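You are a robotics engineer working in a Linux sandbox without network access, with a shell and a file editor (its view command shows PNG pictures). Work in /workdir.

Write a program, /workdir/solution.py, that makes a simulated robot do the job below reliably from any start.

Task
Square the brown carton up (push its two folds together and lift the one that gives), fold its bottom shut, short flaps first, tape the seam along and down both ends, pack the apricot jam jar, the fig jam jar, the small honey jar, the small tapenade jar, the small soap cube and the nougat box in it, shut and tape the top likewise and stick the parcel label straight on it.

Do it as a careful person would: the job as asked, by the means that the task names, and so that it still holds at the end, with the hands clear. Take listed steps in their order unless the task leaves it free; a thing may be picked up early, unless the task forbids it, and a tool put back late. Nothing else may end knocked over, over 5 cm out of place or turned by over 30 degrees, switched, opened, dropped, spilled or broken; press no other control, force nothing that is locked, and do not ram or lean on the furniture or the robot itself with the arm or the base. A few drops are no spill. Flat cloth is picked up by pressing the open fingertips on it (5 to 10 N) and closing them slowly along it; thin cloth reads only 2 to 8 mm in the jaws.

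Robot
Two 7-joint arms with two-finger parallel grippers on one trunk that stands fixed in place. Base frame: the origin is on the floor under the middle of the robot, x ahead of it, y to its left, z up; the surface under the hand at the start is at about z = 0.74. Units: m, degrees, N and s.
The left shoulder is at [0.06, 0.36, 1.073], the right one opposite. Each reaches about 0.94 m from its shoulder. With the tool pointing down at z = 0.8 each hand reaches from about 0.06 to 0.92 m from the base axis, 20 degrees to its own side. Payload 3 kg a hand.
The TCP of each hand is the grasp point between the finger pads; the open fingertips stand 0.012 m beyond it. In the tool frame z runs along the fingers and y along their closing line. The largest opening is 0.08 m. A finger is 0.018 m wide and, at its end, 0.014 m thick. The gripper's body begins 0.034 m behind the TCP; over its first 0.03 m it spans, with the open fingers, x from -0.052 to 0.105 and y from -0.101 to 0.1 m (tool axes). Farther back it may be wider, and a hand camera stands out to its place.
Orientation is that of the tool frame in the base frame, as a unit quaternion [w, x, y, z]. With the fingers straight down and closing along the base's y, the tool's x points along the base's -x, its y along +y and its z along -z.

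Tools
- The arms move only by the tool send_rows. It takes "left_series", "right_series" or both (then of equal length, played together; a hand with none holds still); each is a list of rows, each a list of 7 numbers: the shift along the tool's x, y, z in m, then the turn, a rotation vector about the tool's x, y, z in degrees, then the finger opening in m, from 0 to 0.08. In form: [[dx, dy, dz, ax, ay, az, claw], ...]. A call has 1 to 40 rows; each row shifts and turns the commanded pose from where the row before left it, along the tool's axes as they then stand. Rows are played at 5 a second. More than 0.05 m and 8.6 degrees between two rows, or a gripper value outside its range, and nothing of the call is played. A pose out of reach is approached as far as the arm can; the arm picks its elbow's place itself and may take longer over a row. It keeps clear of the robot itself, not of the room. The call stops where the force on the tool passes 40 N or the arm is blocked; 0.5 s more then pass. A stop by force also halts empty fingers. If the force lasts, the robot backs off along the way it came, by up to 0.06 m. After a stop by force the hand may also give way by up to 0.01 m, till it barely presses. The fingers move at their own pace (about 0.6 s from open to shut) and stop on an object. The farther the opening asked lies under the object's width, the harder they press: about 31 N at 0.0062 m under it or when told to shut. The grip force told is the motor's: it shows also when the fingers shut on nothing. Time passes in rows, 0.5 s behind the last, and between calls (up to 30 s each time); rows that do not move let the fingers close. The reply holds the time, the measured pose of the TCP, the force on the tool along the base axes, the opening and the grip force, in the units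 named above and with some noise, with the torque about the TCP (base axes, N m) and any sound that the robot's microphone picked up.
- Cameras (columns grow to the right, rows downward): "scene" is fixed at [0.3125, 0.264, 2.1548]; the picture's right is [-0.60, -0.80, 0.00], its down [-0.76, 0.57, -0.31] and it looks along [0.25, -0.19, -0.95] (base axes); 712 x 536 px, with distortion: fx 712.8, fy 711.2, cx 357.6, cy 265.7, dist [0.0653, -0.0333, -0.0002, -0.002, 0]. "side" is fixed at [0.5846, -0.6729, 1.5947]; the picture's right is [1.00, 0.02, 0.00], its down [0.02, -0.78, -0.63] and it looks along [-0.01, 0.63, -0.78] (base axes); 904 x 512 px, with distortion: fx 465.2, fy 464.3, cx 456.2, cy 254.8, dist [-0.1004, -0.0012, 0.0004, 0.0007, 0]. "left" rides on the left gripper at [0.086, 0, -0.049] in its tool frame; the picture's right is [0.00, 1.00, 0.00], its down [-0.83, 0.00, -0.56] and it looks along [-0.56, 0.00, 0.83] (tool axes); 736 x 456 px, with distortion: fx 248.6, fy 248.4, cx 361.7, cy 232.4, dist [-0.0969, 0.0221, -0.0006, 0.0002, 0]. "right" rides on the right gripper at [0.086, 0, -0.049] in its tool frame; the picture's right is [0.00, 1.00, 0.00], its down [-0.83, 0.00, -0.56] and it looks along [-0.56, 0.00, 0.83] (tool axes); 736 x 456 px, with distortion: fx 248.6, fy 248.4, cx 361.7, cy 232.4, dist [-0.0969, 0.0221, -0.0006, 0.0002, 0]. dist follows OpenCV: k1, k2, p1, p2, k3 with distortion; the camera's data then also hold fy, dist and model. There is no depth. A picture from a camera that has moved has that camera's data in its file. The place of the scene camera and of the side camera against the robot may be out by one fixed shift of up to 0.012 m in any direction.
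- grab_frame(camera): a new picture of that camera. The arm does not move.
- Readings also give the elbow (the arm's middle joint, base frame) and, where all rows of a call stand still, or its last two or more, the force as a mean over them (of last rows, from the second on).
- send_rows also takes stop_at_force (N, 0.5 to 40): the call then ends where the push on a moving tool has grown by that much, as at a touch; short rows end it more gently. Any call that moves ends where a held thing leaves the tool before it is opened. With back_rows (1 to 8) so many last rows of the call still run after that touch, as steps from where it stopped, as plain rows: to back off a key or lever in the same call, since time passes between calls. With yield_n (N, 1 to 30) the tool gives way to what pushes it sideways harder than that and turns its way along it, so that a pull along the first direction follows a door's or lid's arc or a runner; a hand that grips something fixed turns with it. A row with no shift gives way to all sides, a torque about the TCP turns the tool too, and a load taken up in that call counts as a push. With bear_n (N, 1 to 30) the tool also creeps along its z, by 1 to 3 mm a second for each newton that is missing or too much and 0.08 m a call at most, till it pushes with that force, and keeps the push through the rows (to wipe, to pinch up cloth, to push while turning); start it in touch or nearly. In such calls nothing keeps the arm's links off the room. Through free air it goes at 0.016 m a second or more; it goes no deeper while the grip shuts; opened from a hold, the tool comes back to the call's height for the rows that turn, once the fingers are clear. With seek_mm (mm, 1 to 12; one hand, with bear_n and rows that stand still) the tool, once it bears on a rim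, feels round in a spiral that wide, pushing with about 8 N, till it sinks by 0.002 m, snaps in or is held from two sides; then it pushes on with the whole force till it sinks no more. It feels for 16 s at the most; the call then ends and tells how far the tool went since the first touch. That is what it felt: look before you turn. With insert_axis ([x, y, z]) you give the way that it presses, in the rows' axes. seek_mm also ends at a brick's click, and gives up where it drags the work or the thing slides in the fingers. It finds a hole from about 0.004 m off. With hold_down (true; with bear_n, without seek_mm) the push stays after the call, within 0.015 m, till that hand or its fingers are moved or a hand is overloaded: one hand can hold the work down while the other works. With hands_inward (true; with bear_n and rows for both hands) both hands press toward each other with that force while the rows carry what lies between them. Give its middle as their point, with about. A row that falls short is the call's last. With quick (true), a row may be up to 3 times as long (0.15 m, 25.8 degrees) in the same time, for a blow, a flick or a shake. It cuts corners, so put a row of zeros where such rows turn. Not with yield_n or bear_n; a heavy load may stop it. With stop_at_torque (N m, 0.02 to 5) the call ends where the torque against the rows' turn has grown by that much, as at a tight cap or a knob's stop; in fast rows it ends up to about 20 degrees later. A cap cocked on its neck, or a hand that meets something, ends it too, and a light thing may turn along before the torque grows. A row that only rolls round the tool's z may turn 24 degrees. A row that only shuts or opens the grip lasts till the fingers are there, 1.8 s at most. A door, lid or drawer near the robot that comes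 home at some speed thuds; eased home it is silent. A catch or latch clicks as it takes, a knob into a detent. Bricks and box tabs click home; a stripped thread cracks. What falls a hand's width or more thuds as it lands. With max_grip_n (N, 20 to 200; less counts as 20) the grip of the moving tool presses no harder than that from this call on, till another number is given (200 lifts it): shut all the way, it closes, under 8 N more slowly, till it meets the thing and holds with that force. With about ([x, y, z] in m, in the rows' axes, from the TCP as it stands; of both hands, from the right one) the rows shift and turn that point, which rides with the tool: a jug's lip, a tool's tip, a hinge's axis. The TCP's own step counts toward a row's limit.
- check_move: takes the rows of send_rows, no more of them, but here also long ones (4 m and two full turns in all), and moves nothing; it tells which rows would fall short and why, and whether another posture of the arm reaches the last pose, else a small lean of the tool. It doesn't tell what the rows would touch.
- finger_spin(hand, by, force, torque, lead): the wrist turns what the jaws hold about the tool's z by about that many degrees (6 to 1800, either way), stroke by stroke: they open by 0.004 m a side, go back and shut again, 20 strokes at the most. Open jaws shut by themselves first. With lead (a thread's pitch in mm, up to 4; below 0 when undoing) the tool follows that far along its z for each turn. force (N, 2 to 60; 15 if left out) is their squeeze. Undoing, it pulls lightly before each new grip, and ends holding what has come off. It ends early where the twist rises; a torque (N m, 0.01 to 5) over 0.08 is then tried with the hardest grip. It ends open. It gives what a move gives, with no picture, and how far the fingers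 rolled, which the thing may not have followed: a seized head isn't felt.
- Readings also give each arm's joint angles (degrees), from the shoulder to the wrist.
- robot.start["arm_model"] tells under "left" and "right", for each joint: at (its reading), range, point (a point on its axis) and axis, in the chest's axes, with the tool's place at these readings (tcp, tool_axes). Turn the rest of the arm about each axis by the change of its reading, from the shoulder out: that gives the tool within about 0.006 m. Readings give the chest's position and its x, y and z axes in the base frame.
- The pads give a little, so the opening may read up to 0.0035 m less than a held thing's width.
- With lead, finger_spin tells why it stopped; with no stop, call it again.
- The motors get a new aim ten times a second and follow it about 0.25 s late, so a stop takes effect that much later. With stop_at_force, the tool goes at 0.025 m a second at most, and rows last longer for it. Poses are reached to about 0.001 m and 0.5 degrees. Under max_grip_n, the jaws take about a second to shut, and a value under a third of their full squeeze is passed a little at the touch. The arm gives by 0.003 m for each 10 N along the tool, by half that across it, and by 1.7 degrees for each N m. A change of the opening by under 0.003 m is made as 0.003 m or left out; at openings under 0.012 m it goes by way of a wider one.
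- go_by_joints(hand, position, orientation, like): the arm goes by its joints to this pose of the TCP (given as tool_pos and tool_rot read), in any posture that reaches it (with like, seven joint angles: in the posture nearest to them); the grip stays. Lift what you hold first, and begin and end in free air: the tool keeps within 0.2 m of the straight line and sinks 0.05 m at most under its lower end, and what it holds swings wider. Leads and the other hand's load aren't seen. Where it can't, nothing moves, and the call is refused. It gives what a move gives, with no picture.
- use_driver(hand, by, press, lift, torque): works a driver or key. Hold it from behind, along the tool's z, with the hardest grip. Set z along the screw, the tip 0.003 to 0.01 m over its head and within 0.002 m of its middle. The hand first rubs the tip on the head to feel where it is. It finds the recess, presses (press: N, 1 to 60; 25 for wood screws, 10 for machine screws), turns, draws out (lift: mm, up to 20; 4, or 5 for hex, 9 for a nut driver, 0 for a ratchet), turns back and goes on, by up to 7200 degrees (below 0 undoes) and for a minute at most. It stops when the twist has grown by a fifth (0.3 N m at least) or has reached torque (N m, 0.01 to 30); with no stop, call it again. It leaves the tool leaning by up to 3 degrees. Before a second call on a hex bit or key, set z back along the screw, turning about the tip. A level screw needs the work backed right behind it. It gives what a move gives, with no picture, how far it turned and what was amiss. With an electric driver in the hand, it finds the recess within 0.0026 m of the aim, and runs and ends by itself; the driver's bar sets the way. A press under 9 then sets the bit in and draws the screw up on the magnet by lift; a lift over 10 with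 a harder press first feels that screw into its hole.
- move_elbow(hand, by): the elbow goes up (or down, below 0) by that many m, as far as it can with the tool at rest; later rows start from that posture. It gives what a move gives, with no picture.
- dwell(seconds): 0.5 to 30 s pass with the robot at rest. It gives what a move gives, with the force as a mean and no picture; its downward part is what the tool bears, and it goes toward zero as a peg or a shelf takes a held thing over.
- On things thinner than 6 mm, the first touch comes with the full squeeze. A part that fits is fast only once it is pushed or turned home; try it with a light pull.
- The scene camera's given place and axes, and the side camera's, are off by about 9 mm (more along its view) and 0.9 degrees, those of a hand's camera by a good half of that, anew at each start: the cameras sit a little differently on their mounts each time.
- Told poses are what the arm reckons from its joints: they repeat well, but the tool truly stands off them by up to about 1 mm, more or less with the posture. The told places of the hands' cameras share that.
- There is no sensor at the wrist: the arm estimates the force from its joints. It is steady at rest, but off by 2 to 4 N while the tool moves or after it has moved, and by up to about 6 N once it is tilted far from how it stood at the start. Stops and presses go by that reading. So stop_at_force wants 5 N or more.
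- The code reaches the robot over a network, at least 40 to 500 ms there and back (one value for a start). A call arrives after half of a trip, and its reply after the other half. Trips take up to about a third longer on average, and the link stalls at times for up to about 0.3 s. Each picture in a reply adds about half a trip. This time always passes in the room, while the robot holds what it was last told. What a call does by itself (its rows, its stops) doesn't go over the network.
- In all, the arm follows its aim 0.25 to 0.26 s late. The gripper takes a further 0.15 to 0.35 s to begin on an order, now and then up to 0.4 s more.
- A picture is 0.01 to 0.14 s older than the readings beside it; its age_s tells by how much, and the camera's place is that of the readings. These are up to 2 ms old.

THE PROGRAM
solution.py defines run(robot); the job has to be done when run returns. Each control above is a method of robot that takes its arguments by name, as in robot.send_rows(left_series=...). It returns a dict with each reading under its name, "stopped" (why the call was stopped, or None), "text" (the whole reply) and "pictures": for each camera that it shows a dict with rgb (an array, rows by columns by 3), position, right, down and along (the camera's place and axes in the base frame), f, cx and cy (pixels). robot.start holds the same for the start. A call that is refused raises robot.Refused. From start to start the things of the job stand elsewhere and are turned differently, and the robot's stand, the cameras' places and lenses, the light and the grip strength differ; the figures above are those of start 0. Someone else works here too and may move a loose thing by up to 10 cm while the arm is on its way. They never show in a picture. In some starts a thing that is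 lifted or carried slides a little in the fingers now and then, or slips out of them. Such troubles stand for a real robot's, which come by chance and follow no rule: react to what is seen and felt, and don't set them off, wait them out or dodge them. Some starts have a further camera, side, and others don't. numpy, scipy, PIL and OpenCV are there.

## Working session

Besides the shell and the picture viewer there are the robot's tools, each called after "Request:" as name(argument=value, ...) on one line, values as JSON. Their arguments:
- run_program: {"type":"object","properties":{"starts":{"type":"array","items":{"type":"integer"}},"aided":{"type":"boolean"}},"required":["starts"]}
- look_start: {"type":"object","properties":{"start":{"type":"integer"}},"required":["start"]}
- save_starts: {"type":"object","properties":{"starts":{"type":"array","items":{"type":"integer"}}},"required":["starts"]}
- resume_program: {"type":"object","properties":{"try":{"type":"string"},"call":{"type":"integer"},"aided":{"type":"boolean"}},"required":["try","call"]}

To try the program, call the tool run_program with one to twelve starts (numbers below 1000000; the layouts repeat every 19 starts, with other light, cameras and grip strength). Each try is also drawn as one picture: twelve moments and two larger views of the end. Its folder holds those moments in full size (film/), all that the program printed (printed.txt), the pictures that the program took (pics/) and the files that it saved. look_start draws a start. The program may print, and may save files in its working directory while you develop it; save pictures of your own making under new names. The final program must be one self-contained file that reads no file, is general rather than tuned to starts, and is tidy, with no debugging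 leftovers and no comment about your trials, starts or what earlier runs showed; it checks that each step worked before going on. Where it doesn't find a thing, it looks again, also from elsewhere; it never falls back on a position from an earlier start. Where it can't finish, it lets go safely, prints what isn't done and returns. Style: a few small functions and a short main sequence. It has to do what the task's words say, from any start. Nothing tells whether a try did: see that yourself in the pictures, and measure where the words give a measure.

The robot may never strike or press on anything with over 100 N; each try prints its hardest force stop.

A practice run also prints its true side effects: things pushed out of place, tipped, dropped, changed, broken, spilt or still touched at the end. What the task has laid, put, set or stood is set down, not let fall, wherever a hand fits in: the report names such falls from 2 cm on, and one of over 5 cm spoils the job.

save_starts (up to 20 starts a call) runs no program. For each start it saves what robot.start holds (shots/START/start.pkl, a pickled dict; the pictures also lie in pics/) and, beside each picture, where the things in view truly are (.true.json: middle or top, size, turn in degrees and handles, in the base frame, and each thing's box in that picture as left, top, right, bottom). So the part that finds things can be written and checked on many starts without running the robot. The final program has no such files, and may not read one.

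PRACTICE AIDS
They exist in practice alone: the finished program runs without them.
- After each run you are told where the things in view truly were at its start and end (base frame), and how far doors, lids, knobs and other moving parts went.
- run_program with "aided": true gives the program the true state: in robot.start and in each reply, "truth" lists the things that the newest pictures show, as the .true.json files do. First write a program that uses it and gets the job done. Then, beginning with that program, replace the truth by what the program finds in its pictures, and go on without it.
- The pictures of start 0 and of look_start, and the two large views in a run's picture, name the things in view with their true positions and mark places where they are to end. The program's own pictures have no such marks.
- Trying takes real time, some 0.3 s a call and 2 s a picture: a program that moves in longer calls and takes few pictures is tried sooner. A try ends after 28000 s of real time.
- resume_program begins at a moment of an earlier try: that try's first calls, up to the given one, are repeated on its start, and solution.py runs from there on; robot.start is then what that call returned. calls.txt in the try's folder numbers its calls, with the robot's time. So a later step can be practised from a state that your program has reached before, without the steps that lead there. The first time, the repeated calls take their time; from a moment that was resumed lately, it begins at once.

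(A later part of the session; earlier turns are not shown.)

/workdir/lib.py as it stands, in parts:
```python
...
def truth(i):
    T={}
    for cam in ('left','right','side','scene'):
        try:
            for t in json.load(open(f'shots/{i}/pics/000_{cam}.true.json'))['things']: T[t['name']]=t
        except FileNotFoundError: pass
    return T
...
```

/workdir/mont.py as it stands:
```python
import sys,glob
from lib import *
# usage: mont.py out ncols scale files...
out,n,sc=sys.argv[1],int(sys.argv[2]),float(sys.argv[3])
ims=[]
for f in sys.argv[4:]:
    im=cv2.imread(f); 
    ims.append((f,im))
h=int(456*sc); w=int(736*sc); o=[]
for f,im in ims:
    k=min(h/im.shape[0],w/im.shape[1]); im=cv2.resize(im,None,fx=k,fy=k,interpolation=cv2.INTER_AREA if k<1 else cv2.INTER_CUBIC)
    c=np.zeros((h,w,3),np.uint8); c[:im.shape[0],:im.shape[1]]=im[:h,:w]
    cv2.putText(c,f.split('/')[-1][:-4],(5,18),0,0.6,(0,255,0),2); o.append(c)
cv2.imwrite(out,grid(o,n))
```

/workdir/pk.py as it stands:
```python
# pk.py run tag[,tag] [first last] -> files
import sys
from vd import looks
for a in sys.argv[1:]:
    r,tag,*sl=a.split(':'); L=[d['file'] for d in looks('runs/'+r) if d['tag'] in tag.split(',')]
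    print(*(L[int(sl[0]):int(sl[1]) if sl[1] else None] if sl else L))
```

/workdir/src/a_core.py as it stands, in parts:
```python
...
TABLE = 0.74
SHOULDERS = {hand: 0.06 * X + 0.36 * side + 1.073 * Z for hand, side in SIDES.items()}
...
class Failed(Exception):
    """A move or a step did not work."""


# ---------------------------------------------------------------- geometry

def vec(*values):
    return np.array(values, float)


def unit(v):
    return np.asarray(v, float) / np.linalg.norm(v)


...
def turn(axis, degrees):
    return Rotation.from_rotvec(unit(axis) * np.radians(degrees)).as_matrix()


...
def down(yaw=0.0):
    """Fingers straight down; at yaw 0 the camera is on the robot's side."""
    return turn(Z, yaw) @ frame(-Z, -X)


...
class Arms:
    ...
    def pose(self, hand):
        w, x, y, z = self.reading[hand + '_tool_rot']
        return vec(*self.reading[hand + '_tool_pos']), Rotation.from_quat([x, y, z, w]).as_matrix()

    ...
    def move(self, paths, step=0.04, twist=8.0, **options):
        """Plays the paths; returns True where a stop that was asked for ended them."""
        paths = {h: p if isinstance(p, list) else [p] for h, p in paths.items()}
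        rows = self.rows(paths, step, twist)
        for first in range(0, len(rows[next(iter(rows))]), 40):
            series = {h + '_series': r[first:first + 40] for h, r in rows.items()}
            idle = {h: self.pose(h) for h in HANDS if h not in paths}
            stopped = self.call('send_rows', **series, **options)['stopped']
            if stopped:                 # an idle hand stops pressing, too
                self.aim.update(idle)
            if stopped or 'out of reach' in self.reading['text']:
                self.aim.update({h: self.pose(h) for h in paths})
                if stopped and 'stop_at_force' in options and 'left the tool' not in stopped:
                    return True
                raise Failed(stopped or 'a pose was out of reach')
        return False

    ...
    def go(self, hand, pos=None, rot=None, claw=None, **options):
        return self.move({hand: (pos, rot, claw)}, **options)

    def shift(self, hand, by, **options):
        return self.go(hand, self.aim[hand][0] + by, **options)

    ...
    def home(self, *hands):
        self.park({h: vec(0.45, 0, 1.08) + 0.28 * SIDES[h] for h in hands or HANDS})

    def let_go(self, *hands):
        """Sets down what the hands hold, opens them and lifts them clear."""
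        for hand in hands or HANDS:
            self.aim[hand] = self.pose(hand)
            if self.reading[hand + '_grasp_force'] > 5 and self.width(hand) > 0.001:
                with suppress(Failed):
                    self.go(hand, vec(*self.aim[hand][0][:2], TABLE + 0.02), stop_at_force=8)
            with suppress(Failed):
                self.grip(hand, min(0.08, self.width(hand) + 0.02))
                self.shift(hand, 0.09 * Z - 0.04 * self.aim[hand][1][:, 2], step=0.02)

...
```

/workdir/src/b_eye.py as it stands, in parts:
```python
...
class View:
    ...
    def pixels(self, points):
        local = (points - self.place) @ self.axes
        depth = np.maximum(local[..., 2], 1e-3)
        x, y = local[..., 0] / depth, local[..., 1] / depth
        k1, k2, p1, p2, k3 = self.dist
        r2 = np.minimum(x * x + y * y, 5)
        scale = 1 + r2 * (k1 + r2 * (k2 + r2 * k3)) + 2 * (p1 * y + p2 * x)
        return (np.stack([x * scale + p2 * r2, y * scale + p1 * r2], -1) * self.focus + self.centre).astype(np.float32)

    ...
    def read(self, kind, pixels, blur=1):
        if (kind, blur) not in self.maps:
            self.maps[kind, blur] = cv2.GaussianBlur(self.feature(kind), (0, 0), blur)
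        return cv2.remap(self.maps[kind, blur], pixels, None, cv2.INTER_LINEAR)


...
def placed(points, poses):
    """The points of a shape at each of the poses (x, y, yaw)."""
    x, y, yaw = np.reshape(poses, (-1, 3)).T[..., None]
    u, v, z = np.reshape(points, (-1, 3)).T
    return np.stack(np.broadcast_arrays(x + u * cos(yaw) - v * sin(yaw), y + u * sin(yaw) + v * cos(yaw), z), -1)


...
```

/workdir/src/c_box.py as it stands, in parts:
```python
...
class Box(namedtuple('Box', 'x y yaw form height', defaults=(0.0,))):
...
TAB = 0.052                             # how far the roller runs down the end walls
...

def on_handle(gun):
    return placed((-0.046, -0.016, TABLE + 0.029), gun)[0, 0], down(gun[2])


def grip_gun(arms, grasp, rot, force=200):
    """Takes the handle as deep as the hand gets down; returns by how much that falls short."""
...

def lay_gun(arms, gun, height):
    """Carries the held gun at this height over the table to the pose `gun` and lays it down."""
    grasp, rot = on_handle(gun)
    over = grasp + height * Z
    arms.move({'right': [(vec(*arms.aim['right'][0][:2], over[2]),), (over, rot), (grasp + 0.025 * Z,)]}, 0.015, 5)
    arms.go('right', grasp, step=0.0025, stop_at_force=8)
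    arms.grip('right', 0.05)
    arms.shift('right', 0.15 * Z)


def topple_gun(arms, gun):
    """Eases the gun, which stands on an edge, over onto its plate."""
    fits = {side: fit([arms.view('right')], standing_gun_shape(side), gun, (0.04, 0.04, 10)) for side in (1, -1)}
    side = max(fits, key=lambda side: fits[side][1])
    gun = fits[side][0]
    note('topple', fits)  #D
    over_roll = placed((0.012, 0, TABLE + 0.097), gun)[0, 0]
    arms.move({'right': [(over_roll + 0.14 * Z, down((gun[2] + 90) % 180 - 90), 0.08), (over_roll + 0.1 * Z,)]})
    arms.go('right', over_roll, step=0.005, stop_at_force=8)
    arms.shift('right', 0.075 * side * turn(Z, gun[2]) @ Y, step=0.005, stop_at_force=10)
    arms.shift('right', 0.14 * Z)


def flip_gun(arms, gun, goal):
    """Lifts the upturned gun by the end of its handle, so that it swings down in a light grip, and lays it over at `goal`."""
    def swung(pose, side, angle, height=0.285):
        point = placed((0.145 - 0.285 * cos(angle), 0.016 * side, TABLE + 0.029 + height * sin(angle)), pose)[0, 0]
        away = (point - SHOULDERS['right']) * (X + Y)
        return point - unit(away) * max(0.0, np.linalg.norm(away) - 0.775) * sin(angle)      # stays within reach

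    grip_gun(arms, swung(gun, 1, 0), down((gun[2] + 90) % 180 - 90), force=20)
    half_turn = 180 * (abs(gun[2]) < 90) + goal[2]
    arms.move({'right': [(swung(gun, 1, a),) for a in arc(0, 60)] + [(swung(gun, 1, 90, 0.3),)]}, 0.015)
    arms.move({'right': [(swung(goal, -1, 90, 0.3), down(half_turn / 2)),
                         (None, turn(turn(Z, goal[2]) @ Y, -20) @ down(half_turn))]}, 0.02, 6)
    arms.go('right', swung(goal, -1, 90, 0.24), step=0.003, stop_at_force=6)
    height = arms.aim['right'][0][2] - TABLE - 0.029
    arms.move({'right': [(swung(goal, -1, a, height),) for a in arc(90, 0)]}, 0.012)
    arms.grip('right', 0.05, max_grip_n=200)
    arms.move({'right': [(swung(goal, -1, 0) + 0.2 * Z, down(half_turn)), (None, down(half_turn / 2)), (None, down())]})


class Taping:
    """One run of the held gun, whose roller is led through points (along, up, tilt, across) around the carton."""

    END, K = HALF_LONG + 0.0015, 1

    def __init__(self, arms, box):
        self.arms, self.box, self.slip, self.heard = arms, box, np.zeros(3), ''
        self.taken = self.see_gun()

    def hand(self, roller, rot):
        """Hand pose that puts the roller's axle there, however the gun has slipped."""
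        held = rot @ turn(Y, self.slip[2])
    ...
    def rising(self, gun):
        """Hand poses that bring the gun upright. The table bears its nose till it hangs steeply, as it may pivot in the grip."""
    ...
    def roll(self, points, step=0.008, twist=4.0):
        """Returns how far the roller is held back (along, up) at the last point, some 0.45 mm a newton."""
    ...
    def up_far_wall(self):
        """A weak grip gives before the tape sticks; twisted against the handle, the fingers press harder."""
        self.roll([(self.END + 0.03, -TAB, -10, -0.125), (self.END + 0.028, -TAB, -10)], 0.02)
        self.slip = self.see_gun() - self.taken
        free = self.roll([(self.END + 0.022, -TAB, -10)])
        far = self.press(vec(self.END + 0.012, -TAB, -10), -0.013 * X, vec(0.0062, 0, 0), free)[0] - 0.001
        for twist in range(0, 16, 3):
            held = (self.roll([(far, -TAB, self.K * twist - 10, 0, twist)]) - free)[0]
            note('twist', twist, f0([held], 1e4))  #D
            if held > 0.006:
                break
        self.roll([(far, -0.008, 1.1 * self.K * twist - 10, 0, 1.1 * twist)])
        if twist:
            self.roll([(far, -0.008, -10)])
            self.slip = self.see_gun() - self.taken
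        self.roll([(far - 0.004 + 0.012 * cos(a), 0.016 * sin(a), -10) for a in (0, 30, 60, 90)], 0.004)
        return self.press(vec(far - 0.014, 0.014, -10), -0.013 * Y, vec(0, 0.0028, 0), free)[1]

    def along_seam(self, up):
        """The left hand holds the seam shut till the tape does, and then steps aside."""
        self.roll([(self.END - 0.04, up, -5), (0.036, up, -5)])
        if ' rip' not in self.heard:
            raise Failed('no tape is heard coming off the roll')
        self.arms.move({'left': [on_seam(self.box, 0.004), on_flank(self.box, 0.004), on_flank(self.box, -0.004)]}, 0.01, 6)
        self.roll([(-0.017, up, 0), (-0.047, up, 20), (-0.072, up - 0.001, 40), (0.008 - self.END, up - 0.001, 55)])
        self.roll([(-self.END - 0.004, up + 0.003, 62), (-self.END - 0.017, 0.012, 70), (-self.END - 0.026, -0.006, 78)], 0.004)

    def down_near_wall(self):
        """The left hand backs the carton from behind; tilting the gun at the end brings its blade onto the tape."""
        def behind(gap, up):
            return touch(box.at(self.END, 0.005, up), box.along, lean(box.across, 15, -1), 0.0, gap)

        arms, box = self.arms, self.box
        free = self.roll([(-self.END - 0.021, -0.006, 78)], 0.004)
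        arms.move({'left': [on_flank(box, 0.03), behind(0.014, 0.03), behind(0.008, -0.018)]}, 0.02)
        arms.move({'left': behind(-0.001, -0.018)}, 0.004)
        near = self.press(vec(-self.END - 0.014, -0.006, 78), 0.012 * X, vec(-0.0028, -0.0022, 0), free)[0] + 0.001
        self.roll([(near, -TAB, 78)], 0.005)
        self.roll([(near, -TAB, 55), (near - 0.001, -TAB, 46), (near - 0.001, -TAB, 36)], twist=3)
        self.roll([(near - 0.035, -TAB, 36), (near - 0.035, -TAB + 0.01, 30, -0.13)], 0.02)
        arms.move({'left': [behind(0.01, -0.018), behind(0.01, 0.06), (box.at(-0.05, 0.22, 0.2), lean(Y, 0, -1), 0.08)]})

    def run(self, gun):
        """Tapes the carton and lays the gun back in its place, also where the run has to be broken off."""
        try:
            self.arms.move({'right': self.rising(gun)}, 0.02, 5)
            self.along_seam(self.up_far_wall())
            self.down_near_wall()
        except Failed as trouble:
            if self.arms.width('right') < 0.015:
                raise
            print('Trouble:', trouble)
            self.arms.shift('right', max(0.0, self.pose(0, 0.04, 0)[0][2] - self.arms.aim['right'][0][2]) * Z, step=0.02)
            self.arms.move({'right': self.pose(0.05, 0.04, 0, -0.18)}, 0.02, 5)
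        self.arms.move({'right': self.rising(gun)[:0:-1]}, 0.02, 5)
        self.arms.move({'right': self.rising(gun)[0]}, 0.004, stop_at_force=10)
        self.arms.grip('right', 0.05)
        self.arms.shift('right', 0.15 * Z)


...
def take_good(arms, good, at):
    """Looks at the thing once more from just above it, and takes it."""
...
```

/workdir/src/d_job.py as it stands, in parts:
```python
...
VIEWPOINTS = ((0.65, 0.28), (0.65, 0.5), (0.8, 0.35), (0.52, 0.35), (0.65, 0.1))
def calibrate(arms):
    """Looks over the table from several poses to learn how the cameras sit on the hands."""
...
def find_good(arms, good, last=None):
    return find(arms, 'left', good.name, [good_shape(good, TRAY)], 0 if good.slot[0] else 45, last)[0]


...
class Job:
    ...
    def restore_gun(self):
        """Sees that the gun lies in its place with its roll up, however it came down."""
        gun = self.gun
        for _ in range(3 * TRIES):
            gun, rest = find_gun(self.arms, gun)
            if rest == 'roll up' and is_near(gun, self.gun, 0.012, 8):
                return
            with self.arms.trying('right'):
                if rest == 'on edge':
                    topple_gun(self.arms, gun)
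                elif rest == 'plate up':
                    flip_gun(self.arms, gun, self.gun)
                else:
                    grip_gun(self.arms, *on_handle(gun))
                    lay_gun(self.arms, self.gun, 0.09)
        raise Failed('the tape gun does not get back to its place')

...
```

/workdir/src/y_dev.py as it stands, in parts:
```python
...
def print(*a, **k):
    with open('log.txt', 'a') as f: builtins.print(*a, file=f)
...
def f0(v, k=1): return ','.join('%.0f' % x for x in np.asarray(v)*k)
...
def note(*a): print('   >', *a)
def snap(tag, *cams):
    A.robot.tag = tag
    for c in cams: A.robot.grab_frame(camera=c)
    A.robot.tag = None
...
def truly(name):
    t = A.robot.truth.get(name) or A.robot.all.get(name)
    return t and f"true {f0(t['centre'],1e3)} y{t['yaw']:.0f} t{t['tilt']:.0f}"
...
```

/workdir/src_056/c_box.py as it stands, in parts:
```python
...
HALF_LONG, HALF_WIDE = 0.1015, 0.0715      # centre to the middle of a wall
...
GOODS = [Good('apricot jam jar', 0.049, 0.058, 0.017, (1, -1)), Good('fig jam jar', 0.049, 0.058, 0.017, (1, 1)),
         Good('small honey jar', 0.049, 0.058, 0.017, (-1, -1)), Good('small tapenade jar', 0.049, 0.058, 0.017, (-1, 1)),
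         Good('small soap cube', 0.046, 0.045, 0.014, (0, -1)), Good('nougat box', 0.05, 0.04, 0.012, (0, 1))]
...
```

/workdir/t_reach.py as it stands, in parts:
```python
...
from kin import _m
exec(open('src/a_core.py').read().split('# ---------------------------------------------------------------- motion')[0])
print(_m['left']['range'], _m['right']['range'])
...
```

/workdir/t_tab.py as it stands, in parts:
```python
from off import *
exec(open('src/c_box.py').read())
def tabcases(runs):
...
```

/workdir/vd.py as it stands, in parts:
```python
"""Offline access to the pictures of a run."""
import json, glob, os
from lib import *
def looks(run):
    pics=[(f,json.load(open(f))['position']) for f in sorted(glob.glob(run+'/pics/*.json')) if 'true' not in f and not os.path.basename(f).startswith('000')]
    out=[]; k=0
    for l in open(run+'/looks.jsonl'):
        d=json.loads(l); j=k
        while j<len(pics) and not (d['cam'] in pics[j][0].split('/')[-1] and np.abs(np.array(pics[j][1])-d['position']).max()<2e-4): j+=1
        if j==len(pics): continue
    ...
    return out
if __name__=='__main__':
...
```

```bash
cd /workdir && sed -n '/^#119 /,/^#140 /p' runs/065_start65/log.txt | grep -a '^#' | sed -e 's/[LR][BT]:90 //g;s/th [0-9]* //' | cut -c1-140; echo;  sed -n '/^#120 /,/^#134 /p' runs/065_start61/log.txt | grep -a '^#' | sed -e 's/[LR][BT]:90 //g;s/th [0-9]* //' | cut -c1-140; echo; sed -n '/^#121 /,/^#135 /p' runs/065_start59/log.txt | grep -a '^#' | sed -e 's/[LR][BT]:90 //g;s/th [0-9]* //' | cut -c1-190; python mont.py v/a.png 2 0.8 $(python pk.py 065_start61:see_gun:1:3 065_start61:is_taped:0:1 065_start61:see_carton:-8:-7)
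```

```text
#119 roll |r 767,-21,1084 e 2,0,-0 F 7,-0,-1 w 23.6 | BB:90 FB:90 in 596,-15,900 y178 NOTE ['rip']
#120 roll |r 766,-20,1084 e 1,0,-1 F 5,-1,-2 w 22.6 | BB:90 FB:90 in 596,-15,900 y178
#122 roll |r 762,-18,1108 e 1,1,-1 F 3,-0,-2 w 22.0 | BB:90 FB:90 in 596,-15,900 y178
#123 roll |r 752,-18,1106 e 1,0,-1 F 2,-0,-2 w 22.0 | BB:90 FB:90 in 596,-15,900 y178
#124 roll |r 751,-18,1104 e 1,0,-0 F 2,-0,-3 w 22.0 | BB:90 FB:90 in 596,-15,900 y178
#125 roll |r 751,-18,1102 e 0,0,-0 F 2,-0,-2 w 22.0 | BB:90 FB:90 in 596,-15,900 y178
#126 roll |r 751,-18,1101 e 0,0,-0 F 3,0,-2 w 22.0 | BB:90 FB:90 in 596,-15,900 y178
#127 roll |r 751,-18,1099 e 1,0,-0 F 2,0,-2 w 22.0 | BB:90 FB:90 in 596,-15,900 y178
#128 roll |r 751,-18,1097 e 1,0,-0 F 3,1,-1 w 22.0 | BB:90 FB:90 in 596,-15,900 y178
#129 roll |r 752,-18,1096 e 1,1,1 F 3,1,1 w 22.0 | BB:90 FB:90 in 596,-15,900 y178
#130 roll |r 751,-18,1096 e 0,1,1 F 3,1,4 w 22.0 | BB:90 FB:90 in 596,-15,900 y178
#131 roll |r 684,-15,1102 e 1,1,2 F 3,0,6 w 22.0 | BB:90 FB:90 in 596,-15,900 y178
#132 along_seam |l 579,47,922 e 0,-1,4 F 0,2,9 | BB:90 FB:88 in 596,-15,900 y178
#133 roll |r 383,-3,1059 e 21,-0,12 F 4,-0,3 w 22.4 | BB:90 FB:88 in 596,-15,900 y178 NOTE ['snap']
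#134 roll |r 362,-2,1048 e 0,0,0 F 3,1,2 w 22.4 | BB:90 FB:87 in 596,-15,900 y178
#135 roll |r 284,1,974 e 0,1,-0 F 2,-0,-2 w 22.0 | BB:53 FB:86 LB:89 RB:89 in 596,-15,900 y178
#136 roll |r 290,1,974 e 1,1,-1 F 2,1,-2 w 22.0 | BB:53 FB:86 LB:89 RB:89 in 596,-15,900 y178
#137 down_near_wall |l 726,-10,920 e 4,-2,20 F -3,2,28 w 0.0 | BB:52 FB:90 in 669,-25,900 y164
#138 down_near_wall |l 720,-10,920 e 7,-1,20 F 10,-1,27 w 0.0 | BB:52 FB:90 in 663,-25,900 y164
#139 roll |r 296,1,974 e 0,1,-0 F 3,1,-3 w 22.0 | BB:52 FB:90 in 663,-25,900 y164
#140 roll |r 299,1,974 e -0,1,-0 F 2,1,-2 w 22.0 | BB:52 FB:90 in 663,-25,900 y164

#120 roll |r 767,-22,1076 e 1,0,1 F 1,-6,-14 w 29.1 | BB:90 FB:90 in 599,-16,900 y178 NOTE ['rip']
#121 roll |r 766,-21,1075 e -0,1,0 F -2,-5,-13 w 23.2 | BB:90 FB:90 in 599,-16,900 y178
#123 roll |r 764,-20,1109 e -1,2,-0 F -3,-6,-13 w 22.0 | BB:90 FB:90 in 599,-16,900 y178
#124 roll |r 754,-20,1107 e -0,1,0 F -4,-4,-14 w 22.0 | BB:90 FB:90 in 599,-16,900 y178
#125 roll |r 754,-20,1105 e -0,1,0 F -4,-4,-13 w 22.0 | BB:90 FB:90 in 600,-16,900 y178
#126 roll |r 754,-20,1104 e -0,1,1 F -3,-4,-10 w 22.0 | BB:90 FB:90 in 600,-16,900 y178
#127 roll |r 753,-20,1103 e -1,1,2 F -3,-4,-7 w 22.0 | BB:90 FB:90 in 600,-16,900 y178
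#128 roll |r 753,-20,1103 e -1,1,2 F -2,-4,-5 w 22.0 | BB:90 FB:90 in 600,-16,900 y178
#129 roll |r 687,-17,1108 e -0,2,2 F -2,-4,-2 w 22.0 | BB:90 FB:90 in 600,-15,900 y178
#130 along_seam |l 582,44,921 e -0,-1,4 F -4,1,8 | BB:90 FB:90 in 600,-15,900 y178
#131 roll |r 385,-4,1064 e 21,1,12 F -3,-5,-9 w 22.2 | BB:90 FB:90 in 600,-16,900 y178 NOTE ['snap, rip, rip']
#132 roll |r 364,-4,1053 e -0,2,1 F -3,-5,-9 w 22.2 | BB:90 FB:90 in 600,-16,900 y178
#133 roll |r 286,-1,975 e -1,1,0 F -4,-5,-13 w 22.0 | BB:90 FB:90 in 600,-16,900 y178 NOTE ['snap']
#134 roll |r 291,-1,974 e -1,2,-0 F -4,-6,-13 w 22.0 | BB:90 FB:90 in 600,-16,900 y178

#121 roll |r 715,-10,1091 e 2,-0,-1 F 4,-0,-8 w 29.0 | BB:90 FB:90 in 602,-6,900 y178 NOTE ['rip']
#122 roll |r 768,-11,1079 e 1,1,-2 F 2,1,-6 w 23.1 | BB:90 FB:90 in 602,-6,900 y178
#124 roll |r 763,-12,1099 e 1,2,2 F 5,0,-1 w 22.7 | BB:90 FB:90 in 602,-6,900 y178
#125 roll |r 754,-12,1100 e 2,1,5 F 8,-1,4 w 23.3 | BB:90 FB:90 in 602,-5,900 y178
#126 roll |r 687,-9,1102 e 1,1,2 F 6,-1,-1 w 29.0 | BB:90 FB:90 in 602,-5,900 y178
#127 run |r 686,-8,1128 e 0,2,-1 F 0,0,-7 w 22.0 | BB:90 FB:90 in 602,-6,900 y178 NOTE ['snap']
#128 run |r 676,-188,1128 e -0,2,-1 F 0,1,-7 w 22.0 | BB:90 FB:90 in 602,-6,900 y178
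#129 run |r 674,-223,952 e 47,25,149 F 1,2,2 w 22.0 | BB:90 FB:90 in 602,-5,900 y178 NOTE ['right hand out of reach, approached as far as the arm can: row 26 (row 26: the arm is stretched; s
#130 let_go |l 564,0,927 e -0,-1,5 F -4,2,6 | BB:84 FB:82 LB:89 in 603,-7,900 y178
#131 let_go |l 552,17,1042 e 1,0,-4 F -2,-1,1 | BB:52 FB:52 LB:88 RB:88 in 600,-4,900 y176
#132 let_go |r 674,-223,952 e 0,-0,192 F 2,1,-8 w 22.0 | BB:52 FB:52 LB:88 RB:88 in 600,-4,900 y176 NOTE ['right hand out of reach, approached as far as the arm can: row 1 (row 1: the arm is
#133 let_go |r 675,-223,952 e 0,0,0 F 2,2,-7 | BB:52 FB:52 LB:88 RB:88 in 600,-4,900 y176
#134 let_go |r 677,-226,962 e -27,25,-81 F 1,1,-8 w 42.9 | BB:52 FB:52 LB:88 RB:88 in 600,-4,900 y176 NOTE ['right hand out of reach, approached as far as the arm can: row 1 (row 1: the arm 
#135 park |l 450,279,1079 e 0,-1,-1 F -0,1,0 | BB:52 LB:88 in 600,-4,900 y176
```

View /workdir/v/a.png

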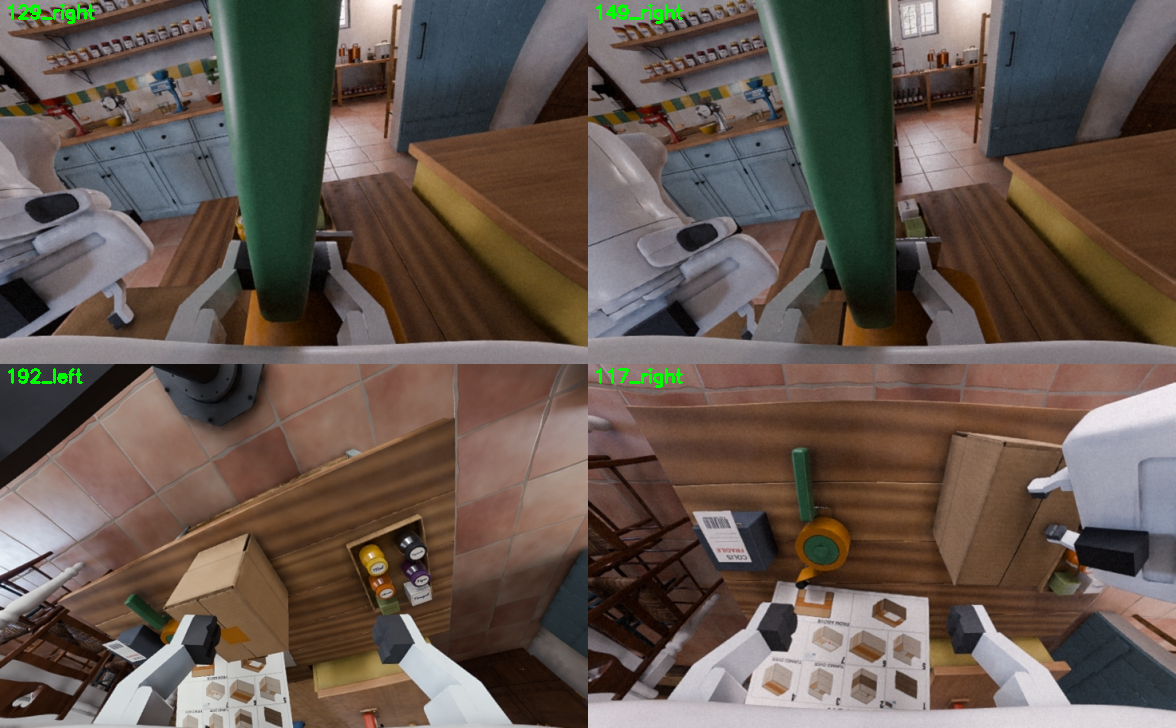

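```bash
cd /workdir && grep -aE "topple|find tape gun" runs/065_start59/log.txt | sed -e 's/| th.*y17[0-9]//; s/array//g; s/np.float32//g; s/  */ /g' | cut -c1-200 | tail -22; python mont.py v/a.png 2 0.8 $(python pk.py 065_start59:find:-12:) ; python pk.py 065_start59:find:-12:; grep -a -l topple runs/*/log.txt
```

```text
#138 topple_gun |r 652,-272,938 e 0,0,1 F 0,0,2 
#139 topple_gun |r 652,-272,838 e 0,1,1 F 1,-1,1 
#140 topple_gun |r 584,-242,838 e 2,1,1 F 3,-1,1 
#141 topple_gun |r 582,-243,977 e 0,-0,0 F -1,-1,0 
 > 145 find tape gun 598,-245,-104 n3 true 596,-243,789 y-104 t90 [0.23, 0.17, 0.56, 0.24, 0.23, 0.54, 0.72] 32s
 > topple {1: (([ 0.61 , -0.2483, -99.2413]), (0.48944366)), -1: (([ 0.5983, -0.2451, -104.465 ]), (0.71681124))}
#146 topple_gun |r 595,-257,938 e -0,-0,1 F 0,1,0 
#147 topple_gun |r 596,-256,838 e 1,1,1 F 0,0,2 
#148 topple_gun |r 524,-237,837 e 1,1,0 F 2,-1,1 
#149 topple_gun |r 522,-239,977 e -0,-1,0 F 1,-0,-2 
 > 153 find tape gun 569,-239,-79 n2 true 536,-237,789 y-95 t90 [0.27, 0.16, 0.63, 0.27, 0.23, 0.6] 23s
 > topple {1: (([ 0.5686, -0.2394, -78.9733]), (0.59815407)), -1: (([ 0.5367, -0.2399, -92.6061]), (0.74541855))}
#154 topple_gun |r 536,-252,936 e 0,-0,-1 F -2,0,-1 
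#155 topple_gun |r 537,-251,837 e 1,1,-0 F -1,1,2 
#156 topple_gun |r 462,-248,836 e 1,0,-0 F 1,1,-1 
#157 topple_gun |r 461,-248,976 e -0,0,-1 F -0,0,-1 
 > 161 find tape gun 489,-248,-78 n2 true 474,-246,789 y-83 t90 [0.31, 0.2, 0.76, 0.31, 0.26, 0.62] 18s
 > topple {1: (([ 0.4888, -0.248 , -77.5107]), (0.619489)), -1: (([ 0.4755, -0.2466, -83.9569]), (0.8686416))}
#162 topple_gun |r 477,-258,936 e 0,0,-1 F 0,-0,1 
#163 topple_gun |r 477,-258,836 e 0,1,-1 F -0,-1,1 
#164 topple_gun |r 403,-265,836 e 1,1,-1 F 1,1,-0 NOTE ['thud']
#165 topple_gun |r 402,-266,976 e 0,1,-1 F 0,0,-1 
runs/065_start59/pics/173_right.png runs/065_start59/pics/176_right.png runs/065_start59/pics/183_right.png runs/065_start59/pics/185_right.png runs/065_start59/pics/192_right.png runs/065_start59/pics/194_right.png runs/065_start59/pics/201_right.png runs/065_start59/pics/204_right.png runs/065_start59/pics/206_right.png runs/065_start59/pics/209_right.png runs/065_start59/pics/211_right.png runs/065_start59/pics/214_right.png
runs/065_start59/log.txt
```

```bash
cd /workdir && grep -a "left the tool" $(find runs -name log.txt) | grep -a '#[0-9]' | sed -E 's/runs\///; s/\/.*log.txt:/ /; s/\|([lr]) ([0-9,-]+) .*(row [0-9]+).*/\1 \2 \3/' | cut -c1-90; echo goods lifts: $(grep -a -h "^#.* take_good.* w " $(find runs -name log.txt) | wc -l); echo gun grips: $(grep -a -h "^#.* grip_gun.* w 2" $(find runs -name log.txt) | wc -l); for f in $(find runs -name log.txt); do n=$(grep -a -c "^#.* take_good.* w " $f); [ $n -gt 0 ] && echo -n "$(echo $f | cut -d/ -f2):$n "; done
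```

```text
059_start38 #102 take_gun r 580,-242,886 row 10
065_start65 #180 run r 614,-227,903 row 15
059_start47 #214 put_good l 510,346,927 row 6
059_start47 #256 put_good l 671,289,927 row 7
059_start47 #271 put_good l 686,300,868 row 4
062_start60 #128 seal r 626,-347,921 row 12
059_start52 #105 take_gun r 656,-110,957 row 19
059_start39 #112 take_gun r 617,-320,820 row 4
060_start11 #29 flip_gun r 521,-315,823 row 5
goods lifts: 36
gun grips: 125
064_start58:3 059_start41:6 059_start47:9 064_start44:6 059_start50:6 059_start56:6 
```

```bash
cd /workdir && grep -a -A7 "put_good.*left the tool" runs/059_start47/log.txt | grep -av "^#.*\(park\|let_go\|is_packed\)" | sed -e 's/| th.*y-\?[0-9]* / /' | cut -c1-230; grep -a "find \(apricot\|fig\|small\|nougat\)" runs/059_start47/log.txt | cut -c1-100; grep -a -m1 -A0 "left the tool" runs/059_start47/log.txt | sed 's/.*STOP//'; grep -a "Trouble" runs/059_start47/log.txt | head -1; cat runs/059_start47/calls.txt | sed -n '212,216p;254,257p;269,272p'
```

```text
#214 put_good |l 510,346,927 e -10,398,81 F 1,-1,-0  STOP stopped in row 6 (left hand): the held thing left the tool; the commanded pose is now the 
Trouble: stopped in row 6 (left hand): the held thing left the tool; the commanded pose is now the measured one
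   > 218 is_packed False small honey jar box 572,-23,0 true 519,346,774 y56 t0 [0.01] 0s
   > 220 see_carton 572,-24,0 (-50, -50, -76, -65)  [0.56] 1s
--
#256 put_good |l 671,289,927 e 99,343,82 F 0,1,-0  STOP stopped in row 7 (left hand): the held thing left the tool; the commanded pose is now the 
Trouble: stopped in row 7 (left hand): the held thing left the tool; the commanded pose is now the measured one
   > 260 is_packed False small soap cube box 572,-24,0 true 686,300,767 y51 t0 [0.09] 0s
--
#271 put_good |l 686,300,868 e 114,354,23 F -1,1,-0  STOP stopped in row 4 (left hand): the held thing left the tool; the commanded pose is now the 
Trouble: stopped in row 4 (left hand): the held thing left the tool; the commanded pose is now the measured one
   > 275 is_packed False small soap cube box 571,-24,0 true 685,298,767 y48 t0 [0.08] 0s
   > 277 see_carton 571,-23,0 (-50, -50, -76, -65)  [0.55] 1s
   > 21 find apricot jam jar 592,319,0 n0 true 591,318,774 y69 t0 [0.93] 0s
   > 21 find fig jam jar 620,395,0 n0 true 620,395,774 y69 t0 [0.86] 0s
   > 21 find small honey jar 512,349,0 n0 true 512,348,774 y69 t0 [0.94] 0s
   > 21 find small tapenade jar 541,425,0 n0 true 541,425,774 y69 t0 [0.88] 0s
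   > 21 find small soap cube 670,288,-21 n0 true 671,288,767 y69 t0 [0.82] 0s
   > 21 find nougat box 700,365,-21 n0 true 700,365,765 y69 t0 [0.85] 0s
   > 180 find apricot jam jar 592,318,0 n0 true 591,318,774 y69 t0 [0.9] 0s
   > 194 find fig jam jar 620,395,0 n0 true 620,395,774 y69 t0 [0.86] 0s
   > 208 find small honey jar 512,348,0 n0 true 512,348,774 y69 t0 [0.92] 0s
   > 222 find small honey jar 520,346,0 n0 true 519,346,774 y56 t0 [0.93] 0s
   > 236 find small tapenade jar 540,425,0 n0 true 541,425,774 y69 t0 [0.86] 0s
   > 250 find small soap cube 673,287,-21 n0 true 671,288,767 y69 t0 [0.8] 0s
   > 265 find small soap cube 683,299,-39 n0 true 686,300,767 y51 t0 [0.78] 0s
   > 279 find small soap cube 683,298,-41 n0 true 685,298,767 y48 t0 [0.81] 0s
   > 293 find nougat box 701,364,-21 n0 true 700,365,765 y69 t0 [0.87] 0s
 stopped in row 6 (left hand): the held thing left the tool; the commanded pose is now the 
Trouble: stopped in row 6 (left hand): the held thing left the tool; the commanded pose is now the measured one
212 498.0 s send_rows
213 499.8 s send_rows
214 501.4 s send_rows
215 503.2 s send_rows
216 505.2 s send_rows
254 574.7 s send_rows
255 576.5 s send_rows
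256 578.3 s send_rows
257 579.9 s send_rows
269 602.9 s send_rows
270 604.9 s send_rows
271 606.1 s send_rows
272 607.9 s send_rows
```

```bash
cd /workdir && python - <<'E'
def sub(f,a,b):
    s=open(f).read(); assert s.count(a)==1,(f,a,s.count(a)); open(f,'w').write(s.replace(a,b))
A,C,D='src/a_core.py','src/c_box.py','src/d_job.py'
sub(C,"END, K = HALF_LONG + 0.0015, 1","END = HALF_LONG + 0.0015")
s=open(C).read(); a=s.index("        for twist in range(0, 16, 3):"); b=s.index("        self.roll([(far - 0.004 + 0.012")
s=s[:a]+'''        for twist in range(0, 19, 3):
            if (self.roll([(far, -TAB, -10, 0, twist)]) - free)[0] > 0.006:
                break
        note('twist', twist)  #D
        self.roll([(far, -0.008, -10, 0, 1.1 * twist)])
        self.slip[0] -= 0.0005 * twist          # the handle creeps down as it is twisted
        self.roll([(far, -0.008, -10)])
        if ' rip' not in self.heard:
            raise Failed('no tape is heard coming off the roll')
'''+s[b:]
open(C,'w').write(s)
sub(C,"""        if ' rip' not in self.heard:
            raise Failed('no tape is heard coming off the roll')
        self.arms.move({'left': [on_seam""","""        self.arms.move({'left': [on_seam""")
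sub(C,"""(-self.END - 0.026, -0.006, 78)], 0.004)
""","""(-self.END - 0.026, -0.006, 78)], 0.004)
        if 'snap' in self.heard:
            raise Failed('the tape has torn')
""")
sub(C,"""        self.roll([(near, -TAB, 55), (near - 0.001, -TAB, 46), (near - 0.001, -TAB, 36)], twist=3)
""","""        self.roll([(near, -TAB, 55), (near - 0.001, -TAB, 46), (near - 0.001, -TAB, 36)], twist=3)
        if 'snap' not in self.heard:
            self.roll([(near - 0.001, -TAB, 28)], twist=3)
""")
sub(C,"""        self.arms.move({'right': self.rising(gun)[:0:-1]}, 0.02, 5)
""","""        for first in (12, 9, 6, 3):
            with suppress(OutOfReach):
                self.arms.move({'right': self.rising(gun)[first:first - 3:-1]}, 0.02, 5)
""")
sub(A,'''    """A move or a step did not work."""
''','''    """A move or a step did not work."""


class OutOfReach(Failed):
    """The arm came as near to a pose as it could."""
''')
sub(A,"raise Failed(stopped or 'a pose was out of reach')","raise Failed(stopped) if stopped else OutOfReach('a pose was out of reach')")
sub(A,"""            self.aim[hand] = self.pose(hand)
            if self.reading""","""            self.aim[hand] = self.pose(hand)
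            if f'{hand} hand out of reach' in self.reading['text']:
                with suppress(Failed):
                    self.shift(hand, 0.04 * unit((SHOULDERS[hand] - self.aim[hand][0]) * (X + Y)))
            if self.reading""")
sub(C,"""    arms.shift('right', 0.075 * side * turn(Z, gun[2]) @ Y, step=0.005, stop_at_force=10)
""","""    aside = side * turn(Z, gun[2]) @ Y      # the finger rises with the roll; a level push would only slide the gun
    arms.move({'right': [(over_roll + on * aside + up * Z,) for on, up in ((0.014, 0), (0.04, 0.016), (0.09, 0.021))]}, 0.005, stop_at_force=10)
""")
sub(C,"""def on_handle(gun):
    return placed((-0.046, -0.016, TABLE + 0.029), gun)[0, 0], down(gun[2])""","""def on_handle(gun, spin=0):
    return placed((-0.046, -0.016, TABLE + 0.029), gun)[0, 0], down(gun[2] + spin)""")
sub(C,"def lay_gun(arms, gun, height):","def lay_gun(arms, gun, height, spin=0):")
sub(C,"""    grasp, rot = on_handle(gun)
    over =""","""    grasp, rot = on_handle(gun, spin)
    over =""")
sub(D,"""                    grip_gun(self.arms, *on_handle(gun))
                    lay_gun(self.arms, self.gun, 0.09)
""","""                    spin = 180 * (gun[2] < -70)         # the wrist turns only so far that way
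                    grip_gun(self.arms, *on_handle(gun, spin))
                    lay_gun(self.arms, self.gun, 0.09, spin)
            self.arms.home('right')
""")
sub(C,"""    arms.move({'right': [(swung(goal, -1, 0) + 0.2 * Z, down(half_turn)), (None, down(half_turn / 2)), (None, down())]})
""","""    arms.go('right', swung(goal, -1, 0) + 0.2 * Z, down(half_turn))
""")
sub(D,"+ 0.18\n","+ 0.22\n")
E
cat > e.py <<'E'
STATE=None
CALL0=STATE['call'] if STATE else 0
def experiment(job, steps):
    arms=job.arms
    def drops():
        calibrate(arms); goods={g: find_good(arms,g) for g in GOODS}
        rng=np.random.default_rng(int(goods[GOODS[0]][0]*1e5))
        for g in GOODS:
            try:
                at=find_good(arms,g,goods[g]); take_good(arms,g,at)
            except Failed as t: print('no',g.name,t); arms.let_go('left'); continue
            p=arms.aim['left'][0]; f=rng.uniform(-0.05,0.1); way=unit(vec(0.57-p[0],-p[1],0)); top=vec(*p[:2],0.925)
            path=[(top+f*Z,),(top+(f+0.05)*Z,None,0.06),(top+(f+0.08)*Z,)] if f<0 else [(top,),(top+f*way,),(top+(f+0.05)*way,None,0.06),(top+(f+0.08)*way,)]
            try: arms.move({'left':path},0.025)
            except Failed as t: print(t)
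            arms.go('left',vec(min(p[0]-0.03,0.74),p[1]-0.04,0.98),down(),0.08); snap('dropped','left')
            print('DROP',g.name,'%.3f'%f,f0(p,1e3),truly(g.name),'| tipped:',[k for k,t in A.robot.truth.items() if t.get('tilt',0)>15 and 'carton' not in k])
        for x,y in VIEWPOINTS:
            arms.go('left',vec(min(x-0.03,0.74),y,0.98),down(),0.08); snap('view','left')
    return [('drops',drops)]
E
./B; grep -n "def park" -A13 src/a_core.py | head -3
```

```text
UNDEFINED hand in top
UNDEFINED side in top
UNDEFINED form in top
UNDEFINED angle in top
151:    def park(self, spots):
152-        """Brings the hands up to the spots, fingers down and open, and the arms into their usual posture."""
153-        paths = {}
```

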